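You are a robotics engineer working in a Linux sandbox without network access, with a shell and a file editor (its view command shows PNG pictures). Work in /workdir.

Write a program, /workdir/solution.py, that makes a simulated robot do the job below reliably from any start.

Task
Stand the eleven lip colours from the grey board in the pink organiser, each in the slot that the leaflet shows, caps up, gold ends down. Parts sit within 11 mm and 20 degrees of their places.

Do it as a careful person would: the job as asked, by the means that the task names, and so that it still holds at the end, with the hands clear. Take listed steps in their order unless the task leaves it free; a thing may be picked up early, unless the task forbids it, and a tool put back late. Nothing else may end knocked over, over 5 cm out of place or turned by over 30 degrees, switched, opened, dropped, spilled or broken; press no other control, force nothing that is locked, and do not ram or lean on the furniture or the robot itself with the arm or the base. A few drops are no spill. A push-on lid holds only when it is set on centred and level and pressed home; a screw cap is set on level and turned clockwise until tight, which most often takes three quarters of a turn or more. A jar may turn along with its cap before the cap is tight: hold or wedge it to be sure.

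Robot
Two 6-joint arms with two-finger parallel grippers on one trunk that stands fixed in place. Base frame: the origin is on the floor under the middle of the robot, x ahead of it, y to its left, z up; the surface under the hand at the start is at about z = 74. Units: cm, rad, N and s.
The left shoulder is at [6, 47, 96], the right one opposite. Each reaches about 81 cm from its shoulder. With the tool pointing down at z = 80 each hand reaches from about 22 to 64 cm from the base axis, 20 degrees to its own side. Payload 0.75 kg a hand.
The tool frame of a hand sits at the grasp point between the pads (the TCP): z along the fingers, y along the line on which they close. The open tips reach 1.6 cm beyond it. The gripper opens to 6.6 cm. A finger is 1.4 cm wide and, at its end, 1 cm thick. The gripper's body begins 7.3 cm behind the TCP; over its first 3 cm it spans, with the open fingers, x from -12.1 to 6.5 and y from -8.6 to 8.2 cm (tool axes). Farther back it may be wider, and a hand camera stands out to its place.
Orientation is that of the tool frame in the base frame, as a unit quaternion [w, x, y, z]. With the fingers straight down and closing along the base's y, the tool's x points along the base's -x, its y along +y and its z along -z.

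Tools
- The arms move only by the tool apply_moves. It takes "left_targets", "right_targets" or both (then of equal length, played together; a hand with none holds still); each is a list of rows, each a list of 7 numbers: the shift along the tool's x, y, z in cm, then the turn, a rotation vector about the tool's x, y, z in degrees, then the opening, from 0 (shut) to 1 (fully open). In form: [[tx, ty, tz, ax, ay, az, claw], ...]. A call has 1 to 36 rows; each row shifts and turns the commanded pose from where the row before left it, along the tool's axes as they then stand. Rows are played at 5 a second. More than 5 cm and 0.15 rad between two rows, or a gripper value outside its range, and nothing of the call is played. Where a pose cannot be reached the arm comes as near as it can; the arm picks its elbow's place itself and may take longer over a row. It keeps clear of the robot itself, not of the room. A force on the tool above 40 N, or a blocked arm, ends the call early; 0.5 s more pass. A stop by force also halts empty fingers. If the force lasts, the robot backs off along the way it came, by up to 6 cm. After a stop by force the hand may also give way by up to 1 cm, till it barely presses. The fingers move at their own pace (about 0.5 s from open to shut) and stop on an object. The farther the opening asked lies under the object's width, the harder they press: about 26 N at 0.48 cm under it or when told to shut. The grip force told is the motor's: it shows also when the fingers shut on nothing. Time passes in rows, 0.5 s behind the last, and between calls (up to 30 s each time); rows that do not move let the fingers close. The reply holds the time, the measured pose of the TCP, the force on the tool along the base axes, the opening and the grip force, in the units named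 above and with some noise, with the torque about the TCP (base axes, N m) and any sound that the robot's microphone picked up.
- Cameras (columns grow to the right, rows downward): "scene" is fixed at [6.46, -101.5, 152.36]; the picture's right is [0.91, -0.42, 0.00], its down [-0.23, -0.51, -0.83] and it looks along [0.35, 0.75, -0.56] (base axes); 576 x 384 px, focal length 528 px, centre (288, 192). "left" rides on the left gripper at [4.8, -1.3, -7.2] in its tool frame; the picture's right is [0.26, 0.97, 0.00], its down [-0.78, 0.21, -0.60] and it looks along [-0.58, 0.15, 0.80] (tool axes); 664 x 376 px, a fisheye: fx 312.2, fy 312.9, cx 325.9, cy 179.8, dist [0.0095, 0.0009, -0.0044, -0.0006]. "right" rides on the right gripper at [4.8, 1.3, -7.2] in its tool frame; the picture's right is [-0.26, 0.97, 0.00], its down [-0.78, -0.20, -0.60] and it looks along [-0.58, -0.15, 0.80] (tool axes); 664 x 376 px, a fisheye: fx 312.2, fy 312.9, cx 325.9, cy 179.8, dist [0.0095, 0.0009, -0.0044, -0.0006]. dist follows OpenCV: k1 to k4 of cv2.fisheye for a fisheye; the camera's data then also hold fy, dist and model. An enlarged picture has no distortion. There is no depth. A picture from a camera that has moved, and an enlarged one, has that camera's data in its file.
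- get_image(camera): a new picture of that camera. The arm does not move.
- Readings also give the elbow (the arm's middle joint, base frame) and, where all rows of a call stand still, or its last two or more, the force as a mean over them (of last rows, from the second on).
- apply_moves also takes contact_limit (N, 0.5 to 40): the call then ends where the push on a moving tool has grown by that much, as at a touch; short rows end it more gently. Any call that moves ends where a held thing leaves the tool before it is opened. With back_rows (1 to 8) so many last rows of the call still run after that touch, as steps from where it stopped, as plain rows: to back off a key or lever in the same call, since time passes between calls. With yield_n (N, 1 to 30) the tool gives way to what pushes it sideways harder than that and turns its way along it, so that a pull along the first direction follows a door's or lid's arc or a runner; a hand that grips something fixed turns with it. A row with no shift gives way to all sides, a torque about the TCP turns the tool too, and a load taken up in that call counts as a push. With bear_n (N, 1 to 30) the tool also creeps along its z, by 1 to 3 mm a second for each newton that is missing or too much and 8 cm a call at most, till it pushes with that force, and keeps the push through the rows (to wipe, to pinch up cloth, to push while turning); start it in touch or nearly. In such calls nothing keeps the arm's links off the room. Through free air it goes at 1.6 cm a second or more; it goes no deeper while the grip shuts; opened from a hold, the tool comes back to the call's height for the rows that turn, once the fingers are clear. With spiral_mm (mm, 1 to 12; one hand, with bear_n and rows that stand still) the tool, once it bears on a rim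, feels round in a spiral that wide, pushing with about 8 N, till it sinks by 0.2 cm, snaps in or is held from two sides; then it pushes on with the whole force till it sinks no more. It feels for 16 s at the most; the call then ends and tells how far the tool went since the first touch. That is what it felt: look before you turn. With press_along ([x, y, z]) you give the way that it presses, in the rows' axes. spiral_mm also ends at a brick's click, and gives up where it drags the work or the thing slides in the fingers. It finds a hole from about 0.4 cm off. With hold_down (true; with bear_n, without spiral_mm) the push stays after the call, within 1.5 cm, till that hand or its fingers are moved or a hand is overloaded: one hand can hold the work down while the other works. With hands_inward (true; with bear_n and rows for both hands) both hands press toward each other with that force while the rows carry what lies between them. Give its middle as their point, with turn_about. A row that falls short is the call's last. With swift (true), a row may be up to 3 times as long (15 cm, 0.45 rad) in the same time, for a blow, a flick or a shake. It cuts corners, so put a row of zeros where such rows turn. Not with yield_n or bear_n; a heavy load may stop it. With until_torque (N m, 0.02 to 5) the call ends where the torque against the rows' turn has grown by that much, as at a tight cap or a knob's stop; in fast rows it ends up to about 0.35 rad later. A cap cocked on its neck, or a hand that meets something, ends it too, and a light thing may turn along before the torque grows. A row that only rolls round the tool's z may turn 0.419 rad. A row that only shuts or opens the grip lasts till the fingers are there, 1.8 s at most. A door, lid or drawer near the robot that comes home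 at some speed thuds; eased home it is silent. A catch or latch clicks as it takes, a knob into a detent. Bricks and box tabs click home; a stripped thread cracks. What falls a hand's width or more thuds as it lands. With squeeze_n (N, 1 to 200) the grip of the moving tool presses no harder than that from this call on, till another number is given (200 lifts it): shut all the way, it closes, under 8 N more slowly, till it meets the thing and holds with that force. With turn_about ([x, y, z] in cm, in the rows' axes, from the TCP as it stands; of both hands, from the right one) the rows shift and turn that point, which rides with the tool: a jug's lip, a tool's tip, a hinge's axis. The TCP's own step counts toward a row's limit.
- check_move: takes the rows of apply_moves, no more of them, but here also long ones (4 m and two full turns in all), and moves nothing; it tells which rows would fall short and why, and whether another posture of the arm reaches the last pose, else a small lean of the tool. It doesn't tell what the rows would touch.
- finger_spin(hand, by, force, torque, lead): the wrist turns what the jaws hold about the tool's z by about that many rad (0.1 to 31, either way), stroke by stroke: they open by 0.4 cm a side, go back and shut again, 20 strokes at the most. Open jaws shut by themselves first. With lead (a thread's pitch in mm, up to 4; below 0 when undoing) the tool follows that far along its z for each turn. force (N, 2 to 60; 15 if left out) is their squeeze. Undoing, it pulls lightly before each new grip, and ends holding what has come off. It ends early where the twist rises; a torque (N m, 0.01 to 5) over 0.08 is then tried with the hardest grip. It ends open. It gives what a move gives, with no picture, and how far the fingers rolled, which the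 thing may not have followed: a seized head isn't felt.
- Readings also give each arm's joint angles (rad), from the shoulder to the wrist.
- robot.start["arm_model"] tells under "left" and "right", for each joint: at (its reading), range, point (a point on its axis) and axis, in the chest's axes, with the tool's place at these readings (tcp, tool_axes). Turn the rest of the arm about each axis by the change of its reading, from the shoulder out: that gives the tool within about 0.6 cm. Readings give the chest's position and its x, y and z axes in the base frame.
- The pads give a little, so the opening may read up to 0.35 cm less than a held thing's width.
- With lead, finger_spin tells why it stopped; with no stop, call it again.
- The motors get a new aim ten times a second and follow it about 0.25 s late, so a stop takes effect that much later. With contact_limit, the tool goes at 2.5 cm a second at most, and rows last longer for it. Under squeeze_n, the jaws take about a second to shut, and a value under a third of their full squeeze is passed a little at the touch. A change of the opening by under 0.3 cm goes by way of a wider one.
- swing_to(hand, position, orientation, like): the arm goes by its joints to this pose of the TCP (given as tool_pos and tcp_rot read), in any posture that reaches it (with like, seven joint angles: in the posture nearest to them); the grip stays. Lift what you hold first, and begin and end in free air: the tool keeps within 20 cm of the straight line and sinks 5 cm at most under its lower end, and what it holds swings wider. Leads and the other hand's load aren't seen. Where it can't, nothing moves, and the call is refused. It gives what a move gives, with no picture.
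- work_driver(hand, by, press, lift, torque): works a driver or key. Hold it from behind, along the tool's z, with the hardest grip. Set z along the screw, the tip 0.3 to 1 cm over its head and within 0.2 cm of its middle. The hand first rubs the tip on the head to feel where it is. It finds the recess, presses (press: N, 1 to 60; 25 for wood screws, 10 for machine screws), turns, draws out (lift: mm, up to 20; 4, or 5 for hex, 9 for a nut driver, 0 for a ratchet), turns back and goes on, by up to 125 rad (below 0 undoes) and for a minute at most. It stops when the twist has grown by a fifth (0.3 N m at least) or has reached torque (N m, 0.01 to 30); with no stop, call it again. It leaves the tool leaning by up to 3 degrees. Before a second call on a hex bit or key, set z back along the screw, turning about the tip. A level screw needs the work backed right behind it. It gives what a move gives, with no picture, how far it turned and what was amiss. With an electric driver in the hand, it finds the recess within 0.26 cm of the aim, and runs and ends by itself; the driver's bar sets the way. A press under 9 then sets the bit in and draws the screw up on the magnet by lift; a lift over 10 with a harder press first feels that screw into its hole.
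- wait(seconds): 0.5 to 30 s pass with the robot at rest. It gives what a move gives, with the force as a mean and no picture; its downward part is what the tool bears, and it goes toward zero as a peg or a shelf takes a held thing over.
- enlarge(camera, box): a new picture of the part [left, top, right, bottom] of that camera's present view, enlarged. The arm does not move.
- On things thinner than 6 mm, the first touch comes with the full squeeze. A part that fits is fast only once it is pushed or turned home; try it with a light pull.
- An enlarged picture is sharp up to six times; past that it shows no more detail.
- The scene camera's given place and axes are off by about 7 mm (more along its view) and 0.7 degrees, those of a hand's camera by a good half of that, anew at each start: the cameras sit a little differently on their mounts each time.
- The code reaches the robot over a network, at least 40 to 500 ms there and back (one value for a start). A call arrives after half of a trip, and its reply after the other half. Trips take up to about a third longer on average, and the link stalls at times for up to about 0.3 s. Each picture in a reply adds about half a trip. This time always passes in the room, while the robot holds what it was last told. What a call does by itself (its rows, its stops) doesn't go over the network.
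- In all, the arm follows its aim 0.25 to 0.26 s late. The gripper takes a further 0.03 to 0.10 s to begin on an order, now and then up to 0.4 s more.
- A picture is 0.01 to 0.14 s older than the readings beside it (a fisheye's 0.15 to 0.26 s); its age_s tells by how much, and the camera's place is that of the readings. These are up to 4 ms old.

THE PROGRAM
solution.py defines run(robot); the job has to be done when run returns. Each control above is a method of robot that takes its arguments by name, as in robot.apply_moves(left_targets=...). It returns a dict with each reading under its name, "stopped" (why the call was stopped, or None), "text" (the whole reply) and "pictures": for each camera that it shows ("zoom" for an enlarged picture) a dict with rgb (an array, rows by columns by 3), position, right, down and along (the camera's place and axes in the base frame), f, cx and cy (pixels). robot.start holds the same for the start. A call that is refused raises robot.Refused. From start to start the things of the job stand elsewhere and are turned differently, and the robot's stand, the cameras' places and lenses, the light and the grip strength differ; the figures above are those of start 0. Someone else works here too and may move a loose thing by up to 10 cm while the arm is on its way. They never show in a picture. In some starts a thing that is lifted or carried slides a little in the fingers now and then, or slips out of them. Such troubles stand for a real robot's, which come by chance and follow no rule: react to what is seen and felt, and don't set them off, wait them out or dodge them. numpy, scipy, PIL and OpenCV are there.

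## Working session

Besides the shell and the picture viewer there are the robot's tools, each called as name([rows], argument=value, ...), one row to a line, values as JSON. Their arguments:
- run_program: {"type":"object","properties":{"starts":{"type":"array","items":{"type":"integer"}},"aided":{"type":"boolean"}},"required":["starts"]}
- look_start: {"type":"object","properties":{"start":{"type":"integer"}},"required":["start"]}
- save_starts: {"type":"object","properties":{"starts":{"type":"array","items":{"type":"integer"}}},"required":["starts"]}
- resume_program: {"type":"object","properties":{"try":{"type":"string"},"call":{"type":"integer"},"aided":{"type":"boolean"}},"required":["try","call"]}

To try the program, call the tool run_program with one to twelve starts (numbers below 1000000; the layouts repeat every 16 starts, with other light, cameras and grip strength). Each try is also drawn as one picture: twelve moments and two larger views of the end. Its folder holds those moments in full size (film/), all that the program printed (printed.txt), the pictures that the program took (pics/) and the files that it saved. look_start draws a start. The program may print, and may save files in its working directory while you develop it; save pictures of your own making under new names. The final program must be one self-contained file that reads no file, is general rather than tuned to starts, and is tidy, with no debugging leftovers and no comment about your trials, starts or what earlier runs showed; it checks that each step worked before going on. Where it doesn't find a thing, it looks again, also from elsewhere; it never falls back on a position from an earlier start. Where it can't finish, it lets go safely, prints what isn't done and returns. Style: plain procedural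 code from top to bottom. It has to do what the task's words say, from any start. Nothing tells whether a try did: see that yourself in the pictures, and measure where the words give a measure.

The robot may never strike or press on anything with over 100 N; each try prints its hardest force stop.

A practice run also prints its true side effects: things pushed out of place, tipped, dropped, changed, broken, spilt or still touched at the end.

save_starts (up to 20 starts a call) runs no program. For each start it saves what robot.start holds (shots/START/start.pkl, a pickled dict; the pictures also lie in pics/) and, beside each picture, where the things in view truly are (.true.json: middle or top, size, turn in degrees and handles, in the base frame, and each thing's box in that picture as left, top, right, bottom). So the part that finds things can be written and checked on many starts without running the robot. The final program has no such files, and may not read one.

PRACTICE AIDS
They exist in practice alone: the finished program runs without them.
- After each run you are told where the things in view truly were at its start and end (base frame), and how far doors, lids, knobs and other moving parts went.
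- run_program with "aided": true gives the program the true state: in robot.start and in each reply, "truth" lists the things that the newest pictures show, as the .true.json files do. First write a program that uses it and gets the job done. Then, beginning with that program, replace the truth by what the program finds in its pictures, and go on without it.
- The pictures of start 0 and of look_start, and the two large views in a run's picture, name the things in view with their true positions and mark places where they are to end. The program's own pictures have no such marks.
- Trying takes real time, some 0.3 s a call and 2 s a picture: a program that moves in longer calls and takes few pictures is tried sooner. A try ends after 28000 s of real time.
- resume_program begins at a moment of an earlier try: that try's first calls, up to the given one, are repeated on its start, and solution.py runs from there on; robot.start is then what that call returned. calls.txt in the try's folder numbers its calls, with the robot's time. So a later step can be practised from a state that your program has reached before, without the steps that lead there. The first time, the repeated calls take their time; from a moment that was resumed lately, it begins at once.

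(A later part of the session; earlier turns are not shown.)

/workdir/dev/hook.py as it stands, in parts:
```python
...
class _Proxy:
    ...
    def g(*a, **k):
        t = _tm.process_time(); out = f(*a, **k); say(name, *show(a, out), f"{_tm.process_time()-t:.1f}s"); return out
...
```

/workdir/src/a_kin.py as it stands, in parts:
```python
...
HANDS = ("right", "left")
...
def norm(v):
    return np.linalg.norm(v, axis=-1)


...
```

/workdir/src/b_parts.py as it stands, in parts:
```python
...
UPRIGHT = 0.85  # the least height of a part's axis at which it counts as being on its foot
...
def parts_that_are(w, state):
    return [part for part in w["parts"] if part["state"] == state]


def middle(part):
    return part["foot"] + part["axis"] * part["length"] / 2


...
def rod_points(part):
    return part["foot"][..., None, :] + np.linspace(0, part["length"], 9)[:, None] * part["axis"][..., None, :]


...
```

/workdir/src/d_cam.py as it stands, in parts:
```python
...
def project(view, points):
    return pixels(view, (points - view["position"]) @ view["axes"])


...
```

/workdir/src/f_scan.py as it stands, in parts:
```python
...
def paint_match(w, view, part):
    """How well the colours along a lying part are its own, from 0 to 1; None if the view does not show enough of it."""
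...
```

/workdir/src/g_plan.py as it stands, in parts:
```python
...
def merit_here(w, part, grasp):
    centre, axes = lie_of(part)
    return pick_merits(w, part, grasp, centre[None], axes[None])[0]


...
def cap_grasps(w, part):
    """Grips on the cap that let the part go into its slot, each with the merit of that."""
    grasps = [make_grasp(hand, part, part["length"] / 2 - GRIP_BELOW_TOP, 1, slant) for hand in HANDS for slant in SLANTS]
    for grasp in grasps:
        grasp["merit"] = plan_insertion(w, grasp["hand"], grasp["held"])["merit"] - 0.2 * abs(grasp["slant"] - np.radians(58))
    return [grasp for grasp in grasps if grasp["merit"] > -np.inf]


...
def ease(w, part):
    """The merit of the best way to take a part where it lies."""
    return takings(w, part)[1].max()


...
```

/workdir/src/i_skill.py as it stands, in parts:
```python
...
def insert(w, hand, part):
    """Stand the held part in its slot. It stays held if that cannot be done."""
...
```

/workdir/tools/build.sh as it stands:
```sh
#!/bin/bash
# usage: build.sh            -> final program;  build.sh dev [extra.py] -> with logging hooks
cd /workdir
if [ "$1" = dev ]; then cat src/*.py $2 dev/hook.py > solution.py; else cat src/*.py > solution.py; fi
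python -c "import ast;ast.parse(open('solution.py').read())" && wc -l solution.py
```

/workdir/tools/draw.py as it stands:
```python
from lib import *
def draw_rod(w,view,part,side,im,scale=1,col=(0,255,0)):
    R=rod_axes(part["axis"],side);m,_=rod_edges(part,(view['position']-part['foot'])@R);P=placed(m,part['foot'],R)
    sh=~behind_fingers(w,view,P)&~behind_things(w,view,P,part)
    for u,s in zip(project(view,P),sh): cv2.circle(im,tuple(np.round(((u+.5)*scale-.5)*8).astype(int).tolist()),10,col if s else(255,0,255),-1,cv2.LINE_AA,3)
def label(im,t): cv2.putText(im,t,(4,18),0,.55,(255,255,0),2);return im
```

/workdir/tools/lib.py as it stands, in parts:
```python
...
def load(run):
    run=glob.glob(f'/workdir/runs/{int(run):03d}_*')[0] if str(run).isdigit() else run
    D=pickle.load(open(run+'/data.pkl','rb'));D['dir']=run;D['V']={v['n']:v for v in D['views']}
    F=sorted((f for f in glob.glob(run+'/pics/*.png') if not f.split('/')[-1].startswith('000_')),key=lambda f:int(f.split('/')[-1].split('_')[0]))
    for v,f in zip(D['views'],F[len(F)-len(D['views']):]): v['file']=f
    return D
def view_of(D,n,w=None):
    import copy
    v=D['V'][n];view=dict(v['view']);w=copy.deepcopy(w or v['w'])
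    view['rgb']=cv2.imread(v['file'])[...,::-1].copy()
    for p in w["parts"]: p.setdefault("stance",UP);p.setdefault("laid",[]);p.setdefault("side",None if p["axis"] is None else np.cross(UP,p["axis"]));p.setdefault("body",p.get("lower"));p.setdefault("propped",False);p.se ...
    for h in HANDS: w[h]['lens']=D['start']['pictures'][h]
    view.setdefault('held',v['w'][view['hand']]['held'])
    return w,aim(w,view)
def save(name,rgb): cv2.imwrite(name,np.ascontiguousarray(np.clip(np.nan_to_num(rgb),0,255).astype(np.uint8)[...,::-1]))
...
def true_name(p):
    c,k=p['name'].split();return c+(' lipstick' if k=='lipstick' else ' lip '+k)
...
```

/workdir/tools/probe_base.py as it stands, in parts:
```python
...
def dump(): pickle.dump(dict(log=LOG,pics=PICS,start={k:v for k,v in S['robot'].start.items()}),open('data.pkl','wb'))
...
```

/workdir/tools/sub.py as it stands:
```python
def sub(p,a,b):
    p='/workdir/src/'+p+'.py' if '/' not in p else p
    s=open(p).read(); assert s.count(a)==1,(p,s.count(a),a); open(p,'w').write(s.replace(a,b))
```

```bash
cd /workdir; awk -F'[][]' '($2>=52 && $2<=66) || ($2>=93 && $2<=110) || ($2>=381 && $2<=437)' runs/027_start178/log.txt | grep -v "nudge\|match_" | cut -c1-180; cat > /tmp/dbg.py <<'E'
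import sys;sys.path.insert(0,'/workdir/tools')
from lib import *
D=pickle.load(open('/workdir/runs/027_start178/data.pkl','rb'))
for n in (435,512):
    v=[v for v in D['views'] if v['n']>=n][0];w=v['w']
    print(n,w['blocked'],[(q['name'][:3],q['stance'][:2]) for q in parts_that_are(w,'standing')])
    for name in ('black lipstick','white lipstick'):
        p=[p for p in w['parts'] if p['name']==name][0]
        print(name,p['state'],middle(p),[(g['hand'][0],round(np.degrees(g['slant'])),round(g['merit'],2),round(merit_here(w,p,g),2)) for g in cap_grasps(w,p)],ease(w,p))
E
python /tmp/dbg.py
```

```text
[52] fit_board [ 4.95e+01 -9.50e+00 -2.00e-02] 0.4s
[52] fit_rod yellow gloss lying 0.67 top [-0.4  -0.   -0.34] foot [ 0.19  0.   -0.32] T [ 0.26  0.29 -0.  ] 0.4s
[52] fit_rod purple gloss lying 0.45 top [-0.1  -0.   -0.05] foot [ 0.01 -0.01 -0.05] T [ 0.09  0.22 -0.  ] 0.3s
[52] fit_rod green gloss lying 0.62 top [ 0.09  0.   -0.02] foot [ 1.   -0.    0.02] T [ 0.06 -0.09 -0.  ] 0.3s
[52] fit_rod black lipstick lying 0.22 top [-0.54  0.   -1.17] foot [ 1.02  0.01 -1.01] T [-13.55 -44.88  -0.77] 0.2s
[52] scan lost: ['red gloss', 'purple gloss', 'green gloss', 'blue tint', 'orange tint', 'pink tint', 'teal tint', 'black lipstick', 'white lipstick', 'brown lipstick'] doubtful 2 
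[52] fit_rod purple gloss lying 0.63 top [ 0.19 -0.   -0.17] foot [ 0.26 -0.   -0.17] T [ 0.08  0.09 -0.  ] 0.3s
[52] fit_rod black lipstick lying 0.18 top [ 0.5  -0.   -0.16] foot [ 0.91  0.   -0.15] T [-4.2   0.51  0.02] 0.3s
[52] fit_rod white lipstick lying 0.31 top [-0.26 -0.01  0.15] foot [ 0.02 -0.    0.16] T [1.740e+00 4.347e+01 1.000e-02] 0.3s
[52] scan lost: ['red gloss', 'green gloss', 'blue tint', 'orange tint', 'pink tint', 'teal tint', 'black lipstick', 'brown lipstick'] doubtful 1 2.5s
[52] fit_rod red gloss lying 0.71 top [ 0.21 -0.    0.07] foot [-0.09 -0.    0.07] T [ 0.05 -0.03 -0.  ] 0.3s
[52] fit_rod teal tint lying 0.72 top [-0.45 -0.   -0.32] foot [ 0.78 -0.   -0.23] T [ 0.1 -0.  -0. ] 0.4s
[52] fit_rod pink tint lying 0.67 top [ 0.2  -0.01 -0.8 ] foot [-0.46 -0.01 -0.78] T [ 0.28  0.12 -0.01] 0.2s
[52] fit_rod black lipstick lying 0.59 top [ 2.15 -0.   -0.11] foot [-0.88 -0.    0.53] T [-1.77e+00 -4.18e+01  2.00e-02] 0.2s
[52] scan lost: ['red gloss', 'green gloss', 'blue tint', 'orange tint', 'pink tint', 'black lipstick', 'brown lipstick'] doubtful 3 2.1s
[52] fit_rod black lipstick lying 0.21 top [-0.03 -0.    0.18] foot [ 0.38 -0.    0.19] T [-13.93 -13.98  -0.78] 0.3s
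[52] scan lost: ['red gloss', 'green gloss', 'blue tint', 'orange tint', 'pink tint', 'black lipstick', 'brown lipstick'] doubtful 0 1.2s
[52] fit_rod brown lipstick lying 0.59 top [ 0.22 -0.01  0.2 ] foot [ 0.13 -0.    0.21] T [0.12 0.1  0.02] 0.2s
[52] fit_rod green gloss lying 0.6 top [-0.48  0.   -0.03] foot [0.53 0.   0.02] T [ 0.07 -0.06  0.  ] 0.5s
[52] fit_rod blue tint lying 0.64 top [-0.18  0.   -0.47] foot [ 0.05  0.   -0.47] T [ 0.05 -0.09  0.  ] 0.4s
[52] fit_rod pink tint lying 0.67 top [ 0.24 -0.01 -0.18] foot [-0.78 -0.   -0.12] T [ 0.28 -0.14 -0.01] 0.4s
[52] fit_rod red gloss lying 0.69 top [-0.03  0.    0.  ] foot [-0.4   0.    0.01] T [0.   0.02 0.  ] 0.2s
[52] scan lost: ['red gloss', 'orange tint', 'black lipstick'] doubtful 1 2.5s
[52] fit_rod red gloss lying 0.72 top [-0.02  0.    0.11] foot [-0.36  0.    0.11] T [0.   0.06 0.  ] 0.4s
[52] fit_rod black lipstick lying 0.31 top [ 1.72 -0.   -0.12] foot [-0.35 -0.    0.18] T [ 2.490e+00 -4.353e+01  2.000e-02] 0.3s
[52] scan lost: ['orange tint'] doubtful 0 1.1s
[52] fit_rod orange tint lying 0.72 top [-0.82  0.    0.04] foot [-0.43  0.    0.05] T [0.12 0.21 0.  ] 0.4s
[52] scan lost: [] doubtful 0 0.6s
[52] TWIST -50.0 offset 0 slant 90.0
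[52] plan_move green gloss  0.9 right 90.0 [ 55.29 -21.6  240.  ] 1.2s
[54] set_gap right 6.56 6.63 0.0s
[56] fit_rod green gloss lying 0.7 top [0.04 0.03 0.03] foot [-0.02  0.03  0.03] T [ 0.04 -0.07  0.03] 0.5s
[60] set_gap right 0 1.66 0.0s
[61] pick green gloss True held 0.6s
[62] make_move ===== green gloss lost 0.6s
[63] STOPPED stopped in row 2 (right hand): the held thing left the tool; the commanded pose is now the measured one
[93] fit_rod green gloss standing 0.67 top [-0.28  0.   -0.03] foot [-0.11 -0.09 -0.03] T [ 0.04 -0.   -0.03] 0.6s
[93] stands green gloss True [-0.03  0.  ] 0.6s
[93] make_move ===== green gloss standing 5.9s
[95] set_gap right 6.6 6.6 0.0s
[96] fit_rod black lipstick lying 0.2 top [-0.4   0.   -0.68] foot [-0.7  -0.   -0.68] T [-16.36 -35.39  -0.78] 0.4s
[96] fit_rod black lipstick lying-propped 0.1 top [ 0.51 -0.13 -0.96] foot [-1.11 -0.14 -0.79] T [  0.95 -41.46   0.38] 0.4s
[96] fit_rod black lipstick lying-propped 0.45 top [-0.07  0.36 -1.44] foot [ 0.68 -0.21 -1.38] T [  0.53 -43.21   1.34] 0.4s
[96] top_match 0.12 0.0s
[96] scan lost: ['black lipstick'] doubtful 1 2.8s
[98] fit_rod black lipstick lying 0.13 top [ 1.83  0.01 -0.56] foot [-0.23  0.01 -0.28] T [-1.150e+00 -4.436e+01  3.000e-02] 0.5s
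[98] fit_rod black lipstick lying-propped 0.27 top [-1.57  1.38 -1.55] foot [ 0.4   0.37 -1.22] T [  2.52 -43.15   1.05] 0.4s
[98] fit_rod black lipstick lying-propped 0.18 top [0.6  1.64 0.05] foot [-0.71  0.22  0.3 ] T [  0.25 -42.64   2.93] 0.4s
[98] top_match 0.78 0.0s
[98] scan lost: ['black lipstick'] doubtful 2 2.9s
[100] fit_rod black lipstick lying 0.35 top [-0.08  0.   -0.1 ] foot [-1.14 -0.   -0.03] T [-14.43 -39.83  -0.78] 0.4s
[100] fit_rod black lipstick lying-propped 0.48 top [-1.07  0.37 -0.24] foot [ 2.11 -0.64  0.55] T [ 18.15 -42.77   1.19] 0.2s
[100] fit_rod black lipstick lying-propped 0.29 top [ 0.41 -0.22  0.87] foot [0.11 0.02 0.88] T [ -0.27 -43.34   3.62] 0.4s
[100] top_match 0.09 0.0s
[100] scan lost: ['black lipstick'] doubtful 2 2.7s
[102] fit_rod black lipstick lying 0.64 top [-2.18 -0.08 -0.8 ] foot [ 0.65 -0.08 -0.25] T [ -1.69 -42.34  -0.06] 0.4s
[102] fit_rod black lipstick lying-propped 0.26 top [-1.6  -0.61 -1.43] foot [ 0.18 -0.27 -1.21] T [  2.66 -43.17  -0.24] 0.2s
[102] fit_rod black lipstick lying-propped 0.29 top [-1.33 -0.66 -0.17] foot [ 1.37 -0.62  0.33] T [ -8.41 -43.13   2.83] 0.4s
[102] top_match 0.93 0.0s
[102] scan lost: ['black lipstick'] doubtful 3 2.7s
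[104] fit_rod black lipstick lying 0.09 top [-0.05  0.    0.01] foot [0.95 0.01 0.08] T [-22.7  -36.23  -0.78] 0.3s
[104] fit_rod black lipstick lying-propped 0.3 top [-0.29  0.66 -0.36] foot [-0.74 -1.19 -0.12] T [ 6.000e-02 -4.054e+01  2.000e-02] 0.3s
[104] fit_rod black lipstick lying-propped 0.04 top [-1.15  0.57  1.3 ] foot [1.51 0.24 1.8 ] T [ 20.1  -19.44   4.3 ] 0.2s
[104] top_match 0.0 0.0s
[104] scan lost: ['black lipstick'] doubtful 1 2.4s
[107] fit_rod black lipstick lying 0.19 top [ 0.44 -0.   -0.58] foot [-0.39  0.   -0.53] T [-16.16 -18.68  -0.78] 0.3s
[107] fit_rod black lipstick lying-propped 0.66 top [-0.03 -0.39  0.2 ] foot [ 0.01 -1.6   0.3 ] T [ 0.07 -0.17  0.38] 0.4s
[107] fit_rod black lipstick lying-propped 0.2 top [-0.61 -1.08 -0.47] foot [ 0.97  0.82 -0.05] T [-2.55 -0.48  2.49] 0.4s
[107] top_match 0.0 0.0s
[107] scan lost: [] doubtful 0 2.7s
[107] plan_move purple gloss  0.91 right 45.0 None 2.4s
[109] set_gap right 3.4 3.37 0.0s
[381] fit_rod orange tint standing 0.73 top [ 0.17 -1.57 -0.1 ] foot [-0.02  0.34  0.11] T [ 0.04 -0.01 -0.1 ] 0.5s
[381] stands orange tint True [ 0.02 -0.21] 0.6s
[381] make_move ===== orange tint standing 4.3s
[383] set_gap right 0 0.0 0.0s
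[386] begin_stroke True 0.0s
[391] straighten orange tint [ 0.02 -0.21] True
[393] set_gap right 6.6 6.54 0.0s
[394] fit_organiser 1.63 [-0.04 -0.01 -0.  ] -0.31 0.1s
[395] fit_rod orange tint standing 0.72 top [ 0.29  0.28 -0.18] foot [ 0.29  0.11 -0.18] T [ 0.14 -0.14 -0.18] 0.6s
[395] stands orange tint True [0.04 0.04] 0.6s
[395] TWIST -35.0 offset 0 slant 45.0
[395] plan_move blue tint  0.63 right 45.0 [ 55.15 -29.6  120.  ] 9.0s
[396] set_gap right 5.26 5.27 0.0s
[398] fit_rod blue tint lying 0.7 top [-0.02  0.05 -0.06] foot [ 0.07  0.04 -0.06] T [ 0.04 -0.09  0.06] 0.5s
[402] set_gap right 0 1.69 0.0s
[403] pick blue tint True held 0.6s
[409] set_gap right 3.4 3.4 0.0s
[410] make_move ===== blue tint lying 0.7s
[410] plan_move blue tint  0.72 right 55.0 None 0.2s
[413] fit_rod blue tint lying 0.69 top [0.06 0.01 0.4 ] foot [0.11 0.01 0.4 ] T [ 0.02 -0.01  0.01] 0.7s
[417] set_gap right 0 1.66 0.0s
[418] pick blue tint True held 0.8s
[421] fit_organiser 1.07 [-0.    0.01  0.  ] 0.11 0.1s
[421] scan lost: [] doubtful 0 0.0s
[422] fit_rod blue tint held 0.63 top [ 0.05 -0.08 -0.03] foot [ 0.07  0.22 -0.03] T [ 0.01 -0.06  0.  ] 0.6s
[424] come_to_slot True 0.76 [-90.   6.] 1.3 0.0s
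[425] rims_in_place True 0.0s
[425] fit_organiser 1.4 [0.02 0.01 0.  ] -0.12 0.1s
[426] fit_rod blue tint held 0.71 top [-0.01 -0.02 -0.02] foot [ 0.   -0.04 -0.01] T [ 0.06 -0.05  0.02] 0.6s
[432] fit_rod blue tint held 0.64 top [-0.   -0.    0.02] foot [-0.    0.03  0.02] T [ 0.06  0.02 -0.  ] 0.6s
[432] lower_into_slot True 0.6s
[433] set_gap right 2.36 2.36 0.0s
[435] fit_rod blue tint standing 0.69 top [-0.02 -0.08  0.06] foot [-0.05 -0.02  0.06] T [ 0.03 -0.    0.06] 0.5s
[435] stands blue tint True [-0.   -0.01] 0.5s
[435] make_move ===== blue tint standing 3.6s
[435] plan_move black lipstick  -0.46 left 45.0 [ 43.71   2.6  345.  ] 6.3s
[435] plan_push black lipstick None 1.0s
[435] plan_move white lipstick  -0.68 left 60.0 [41.92 14.64  0.  ] 14.6s
[435] plan_push white lipstick None 17.9s
[435] TWIST -50.0 offset 0 slant 60.0
[435] plan_move brown lipstick  0.18 left 60.0 [ 41.71   2.64 165.  ] 9.4s
435 [] [('red', array([-0.01,  0.02])), ('yel', array([-0.01,  0.03])), ('pur', array([-0.01,  0.02])), ('gre', array([-0.03,  0.  ])), ('blu', array([0., 0.])), ('ora', array([0.04, 0.04])), ('pin', array([0.  , 0.03])), ('tea', array([-0.  ,  0.01]))]
black lipstick lying [43.55  8.52 76.14] [('r', 45, np.float64(0.94), np.float64(-inf)), ('r', 55, np.float64(0.98), np.float64(-inf)), ('r', 65, np.float64(0.97), np.float64(-inf)), ('r', 75, np.float64(-0.17), np.float64(-inf)), ('l', 45, np.float64(0.73), np.float64(-inf)), ('l', 55, np.float64(0.77), np.float64(-inf)), ('l', 65, np.float64(0.76), np.float64(-inf)), ('l', 75, np.float64(-0.18), np.float64(-inf))] -0.31387207522417016
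white lipstick lying [43.33  9.86 75.78] [('r', 45, np.float64(0.94), np.float64(-inf)), ('r', 55, np.float64(0.98), np.float64(-inf)), ('r', 65, np.float64(0.97), np.float64(-inf)), ('r', 75, np.float64(-0.17), np.float64(-inf)), ('l', 45, np.float64(0.73), np.float64(-inf)), ('l', 55, np.float64(0.77), np.float64(-inf)), ('l', 65, np.float64(0.82), np.float64(-1.04)), ('l', 75, np.float64(-0.18), np.float64(-1.01))] -0.5266742999310803
512 [] [('red', array([-0.01,  0.01])), ('yel', array([-0.02,  0.03])), ('pur', array([-0.02,  0.02])), ('gre', array([-0.02, -0.01])), ('blu', array([0.01, 0.01])), ('ora', array([0.02, 0.05])), ('pin', array([-0.01,  0.02])), ('tea', array([0.01, 0.02])), ('bro', array([0.08, 0.05]))]
black lipstick lying [43.55  8.52 76.14] [('r', 45, np.float64(0.94), np.float64(-inf)), ('r', 55, np.float64(0.98), np.float64(-inf)), ('r', 65, np.float64(0.97), np.float64(-inf)), ('r', 75, np.float64(-0.17), np.float64(-inf)), ('l', 45, np.float64(0.73), np.float64(-inf)), ('l', 55, np.float64(0.77), np.float64(-inf)), ('l', 65, np.float64(0.76), np.float64(-inf)), ('l', 75, np.float64(-0.18), np.float64(-inf))] -0.31387207522417016
white lipstick lying [43.33  9.86 75.78] [('r', 45, np.float64(0.94), np.float64(-inf)), ('r', 55, np.float64(0.98), np.float64(-inf)), ('r', 65, np.float64(0.97), np.float64(-inf)), ('r', 75, np.float64(-0.17), np.float64(-inf)), ('l', 45, np.float64(0.73), np.float64(-inf)), ('l', 55, np.float64(0.77), np.float64(-inf)), ('l', 65, np.float64(0.76), np.float64(-1.04)), ('l', 75, np.float64(-0.18), np.float64(-1.01))] -0.5266742999310803
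```

```bash
cd /workdir && cat tools/fits.py; cat > /tmp/dbg.py <<'E'
import sys;sys.path.insert(0,'/workdir/tools')
from lib import *
D=load('/workdir/runs/027_start178')
W=[v for v in D['views'] if v['n']>52][0]['w']
print({h:W[h]['felt'] for h in HANDS})
ims=[]
for f in D['fits']:
    if f['n']<=52 and 'lipstick' in f['fit']['name'] and f['quality']>0.3:
        w,view=view_of(D,f['n'],W)
        for p in w['parts']: p['state']='lost'
        print(f['n'],view['hand'],f['fit']['name'],round(f['quality'],2),middle(f['fit']),paint_match(w,view,f['fit']))
        im=view['rgb'].copy();at=project(view,rod_points(f['fit']));c=at.mean(0).astype(int)
        im=cv2.resize(im,None,fx=3,fy=3)
        for k,a in enumerate(at): cv2.circle(im,tuple((a*3+1).astype(int)),2,(255,0,0) if k<3 else (0,255,0),-1)
        x,y=np.clip(c*3-200,0,[664*3-400,376*3-400]);ims.append(im[y:y+400,x:x+400]);ims.append(cv2.resize(view['rgb'],(600,340)))
out=np.vstack([np.hstack([ims[i],np.pad(ims[i+1],((0,60),(0,0),(0,0)))]) for i in range(0,len(ims),2)])
save('/tmp/m.png',out)
E
python /tmp/dbg.py
```

```text
import sys;sys.path.insert(0,'/workdir/tools')
from draw import *
# fits.py RUNDIR cols scale n... : overlays of logged rod fits (green) and priors (red) -> /tmp/m.png
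D=load('/workdir/runs/'+sys.argv[1]);ims=[];s=float(sys.argv[3])
for n in map(int,sys.argv[4:]):
    w,v=view_of(D,n);im=cv2.resize(v['rgb'],None,fx=s,fy=s,interpolation=cv2.INTER_AREA);t=str(n)
    for f in D['fits']:
        if f['n']==n: draw_rod(w,v,f['fit'],f['side'],im,s);t+=f" {f['quality']:.2f}"
    if not D['V'][n]['zoom']:
        pl,R=organiser_pose(w)
        for u in project(v,placed(RIM_POINTS,pl,R)): cv2.circle(im,tuple(np.round((u+.5)*s-.5).astype(int).tolist()),1,(0,255,255),-1)
    ims.append(label(im,t))
sheet('/tmp/m.png',ims,int(sys.argv[2]))
{'right': array([-0.02,  0.09,  4.77], dtype=float32), 'left': array([-0.03,  0.1 ,  4.85], dtype=float32)}
42 left white lipstick 0.31 [43.33  9.86 75.78] 0.65245575
37 left black lipstick 0.59 [ 41.71 -33.11  75.78] 0.18557166
25 right brown lipstick 0.59 [56.81  8.38 75.78] 0.84310085
27 right black lipstick 0.31 [ 45.98 -34.85  75.78] 0.6590828
```

View /tmp/m.png

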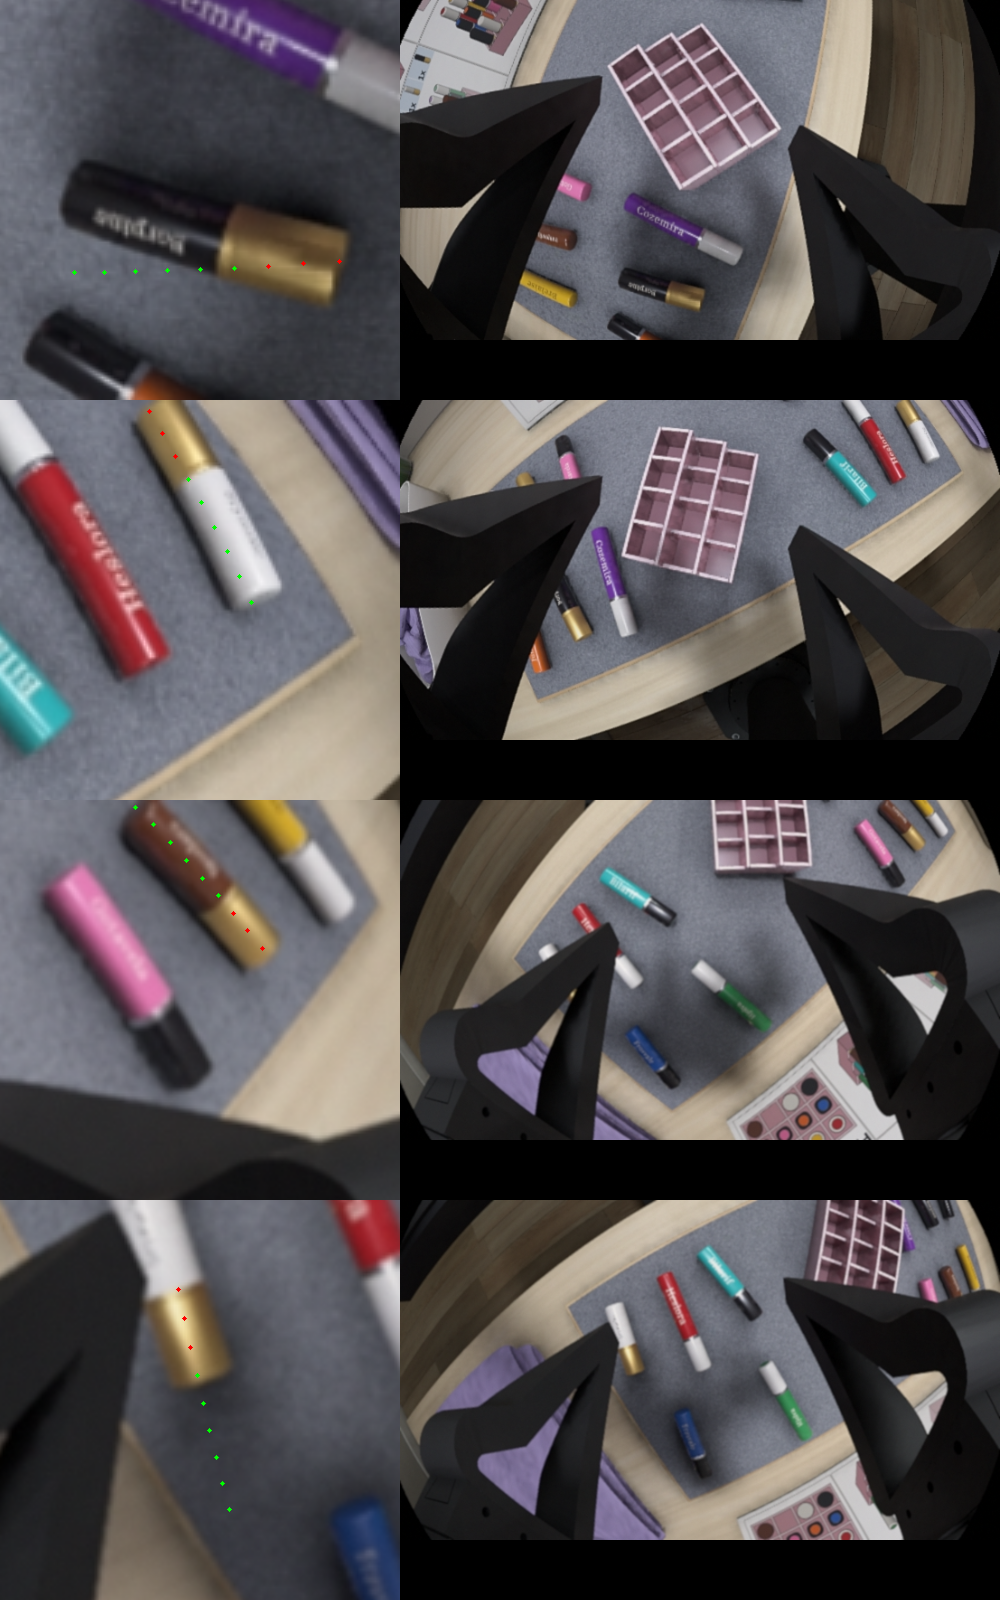

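```bash
cd /workdir && ls -d runs/02* runs/019* | tr '\n' ' '; cat > tools/fitstats.py <<'E'
import sys;sys.path.insert(0,'/workdir/tools')
from lib import *
rows=[]
for d in sorted(sum([glob.glob(f'/workdir/runs/{r}_*') for r in ('019','020','022','023','025','027')],[])):
    try: D=load(d)
    except Exception as e: print(d,e);continue
    if 'file' not in D['views'][-1]: continue
    n0=[v['n'] for v in D['views'] if any(p['state']!='lost' for p in v['w']['parts'])][0];W=D['V'][n0]['w']
    for f in D['fits']:
        v=D['V'][f['n']]
        if f['fit']['state']!='lying' or f['quality']<0.25 or f['fit']['axis'][2]>UPRIGHT: continue
        survey=f['n']<n0
        T=(D['V'][n0] if survey else v)['truth'] or {}
        t,o=T.get(true_name(f['fit'])),T.get('pink stepped organiser')
        if not t or not o: continue
        w,view=view_of(D,f['n'],W if survey else None)
        err=norm((middle(f['fit'])-t['centre'])[:2]-(w['estimate'][24:26]-o['centre'][:2]))
        if survey:
            for p in w['parts']: p['state']='lost'
        pm=paint_match(w,view,f['fit']) if not v['zoom'] else None
        rows.append(dict(run=d.split('/')[-1],n=f['n'],name=f['fit']['name'],zoom=v['zoom'],survey=survey,q=f['quality'],pm=pm,err=err,propped=f['fit']['propped']))
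pickle.dump(rows,open('/workdir/dev/fitstats.pkl','wb'));print(len(rows))
E
python tools/fitstats.py; cat > /tmp/st.py <<'E'
import pickle,numpy as np
R=pickle.load(open('/workdir/dev/fitstats.pkl','rb'))
A=[r for r in R if not r['zoom'] and (r['pm'] or 0)>0.42 and r['q']>0.3]
print('accepted',len(A))
for r in A:
    if r['err']>1.5 or r['q']<0.46: print(r['run'],r['n'],r['name'],'S'*r['survey'],'P'*r['propped'],'q %.2f pm %.2f err %.1f'%(r['q'],r['pm'],r['err']))
for k in ('gloss','tint','black lipstick','white lipstick','brown lipstick'):
    q=[r['q'] for r in A if k in r['name'] and r['err']<1];print(k,len(q),np.percentile(q,[0,2,10,50]).round(2))
E
python /tmp/st.py
```

```text
runs/019_start54 runs/019_start57 runs/019_start63 runs/020_start65 runs/020_start66 runs/020_start67 runs/020_start68 runs/020_start73 runs/020_start74 runs/020_start76 runs/020_start77 runs/021_start128 runs/021_start132 runs/021_start133 runs/021_start134 runs/021_start135 runs/021_start136 runs/021_start138 runs/021_start139 runs/021_start142 runs/021_start143 runs/022_start128 runs/022_start133 runs/022_start138 runs/023_start105 runs/023_start108 runs/024_start145 runs/024_start146 runs/024_start147 runs/024_start149 runs/024_start153 runs/024_start154 runs/024_start156 runs/024_start157 runs/025_start160 runs/025_start161 runs/025_start162 runs/025_start163 runs/025_start164 runs/025_start165 runs/025_start166 runs/025_start167 runs/025_start168 runs/025_start169 runs/025_start170 runs/025_start171 runs/026_start178 runs/026_start183 runs/026_start188 runs/027_start178 runs/027_start183 runs/027_start188 Traceback (most recent call last):
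  File "/workdir/tools/fitstats.py", line 20, in <module>
    pm=paint_match(w,view,f['fit']) if not v['zoom'] else None
       ~~~~~~~~~~~^^^^^^^^^^^^^^^^^
  File "<string>", line 1164, in paint_match
KeyError: 'body'
Traceback (most recent call last):
  File "/tmp/st.py", line 2, in <module>
    R=pickle.load(open('/workdir/dev/fitstats.pkl','rb'))
                  ~~~~^^^^^^^^^^^^^^^^^^^^^^^^^^^^^^^^^^
FileNotFoundError: [Errno 2] No such file or directory: '/workdir/dev/fitstats.pkl'
```

```bash
cd /workdir && sed -i "s/^        survey=f\['n'\]<n0/        survey=f['n']<n0;f['fit'].setdefault('body',f['fit'].get('lower'))/; s/w,view=view_of(D,f\['n'\],W if survey else None)/w,view=view_of(D,f['n'],W if survey else None);view['held']=view['held'] and dict(view['held'],body=0)/" tools/fitstats.py && python tools/fitstats.py && python /tmp/st.py
```

```text
1268
accepted 409
019_start54 204 pink tint   q 0.44 pm 0.83 err 3.0
019_start57 149 pink tint  P q 0.38 pm 0.66 err 2.8
019_start63 97 teal tint   q 0.44 pm 0.42 err 0.0
019_start63 97 teal tint  P q 0.30 pm 0.48 err 3.1
020_start66 23 purple gloss S  q 0.45 pm 0.72 err 0.2
020_start74 213 teal tint  P q 0.51 pm 0.52 err 3.5
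020_start77 46 black lipstick S  q 0.32 pm 0.53 err 4.6
022_start128 413 teal tint  P q 0.49 pm 0.45 err 3.3
025_start161 11 brown lipstick S  q 0.36 pm 0.53 err 0.4
025_start166 44 red gloss S  q 0.68 pm 0.70 err 9.3
027_start178 42 white lipstick S  q 0.31 pm 0.65 err 43.5
027_start178 27 black lipstick S  q 0.31 pm 0.66 err 43.6
gloss 142 [0.45 0.54 0.59 0.66]
tint 160 [0.44 0.55 0.61 0.68]
black lipstick 36 [0.59 0.6  0.64 0.7 ]
white lipstick 30 [0.63 0.63 0.65 0.71]
brown lipstick 32 [0.36 0.43 0.59 0.69]
```

```bash
cd /workdir && python - <<'E'
import sys;sys.path.insert(0,'tools')
from sub import sub
sub('f_scan','''def scan(w, view):''','''def plain_enough(part):
    """How plainly a lying part's outline must show to be believed; less so the more often it has been looked for in vain."""
    return max(0.47 - 0.05 * part["unseen"], 0.27)


def scan(w, view):''')
sub('f_scan','''        best = 0.3
''','''        best = plain_enough(part)
''')
sub('i_skill','''        if quality < max(0.46 - 0.05 * part["unseen"], 0.25):''','''        if quality < plain_enough(part):''')
sub('y_start','''            part["state"] = "missing"
''','''            part.update(state="missing", unseen=part["unseen"] + 2)
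''')
sub('y_start','''        if len(parts_that_are(w, "standing")) == len(w["parts"]):
            return
        for part in parts_that_are(w, "missing"):
            part["state"] = "lost"
''','''        if len(parts_that_are(w, "standing")) == len(w["parts"]):
            return
        for part in parts_that_are(w, "missing") + parts_that_are(w, "lying"):
            part["state"] = "lost"
''')
sub('y_start','''check the whole, and go over it again for what is amiss."""''','''check the whole, and look afresh for what is amiss."""''')
sub('g_plan','''    able = np.isfinite(merits)
''','''    able = np.isfinite(merits)
    if not able.any():
        return merits
''')
E
cat > /tmp/t.py <<'E'
import sys;sys.path.insert(0,'/workdir/tools')
from lib import *
cases=pickle.load(open('/workdir/dev/cases.pkl','rb'));t=time.time()
for s,n,w in cases[::100]: ease(w,[p for p in w['parts'] if p['name']==n][0])
print((time.time()-t)/11)
E
python /tmp/t.py; tools/build.sh dev
```

```text
0.40480015494606714
1963 solution.py
```

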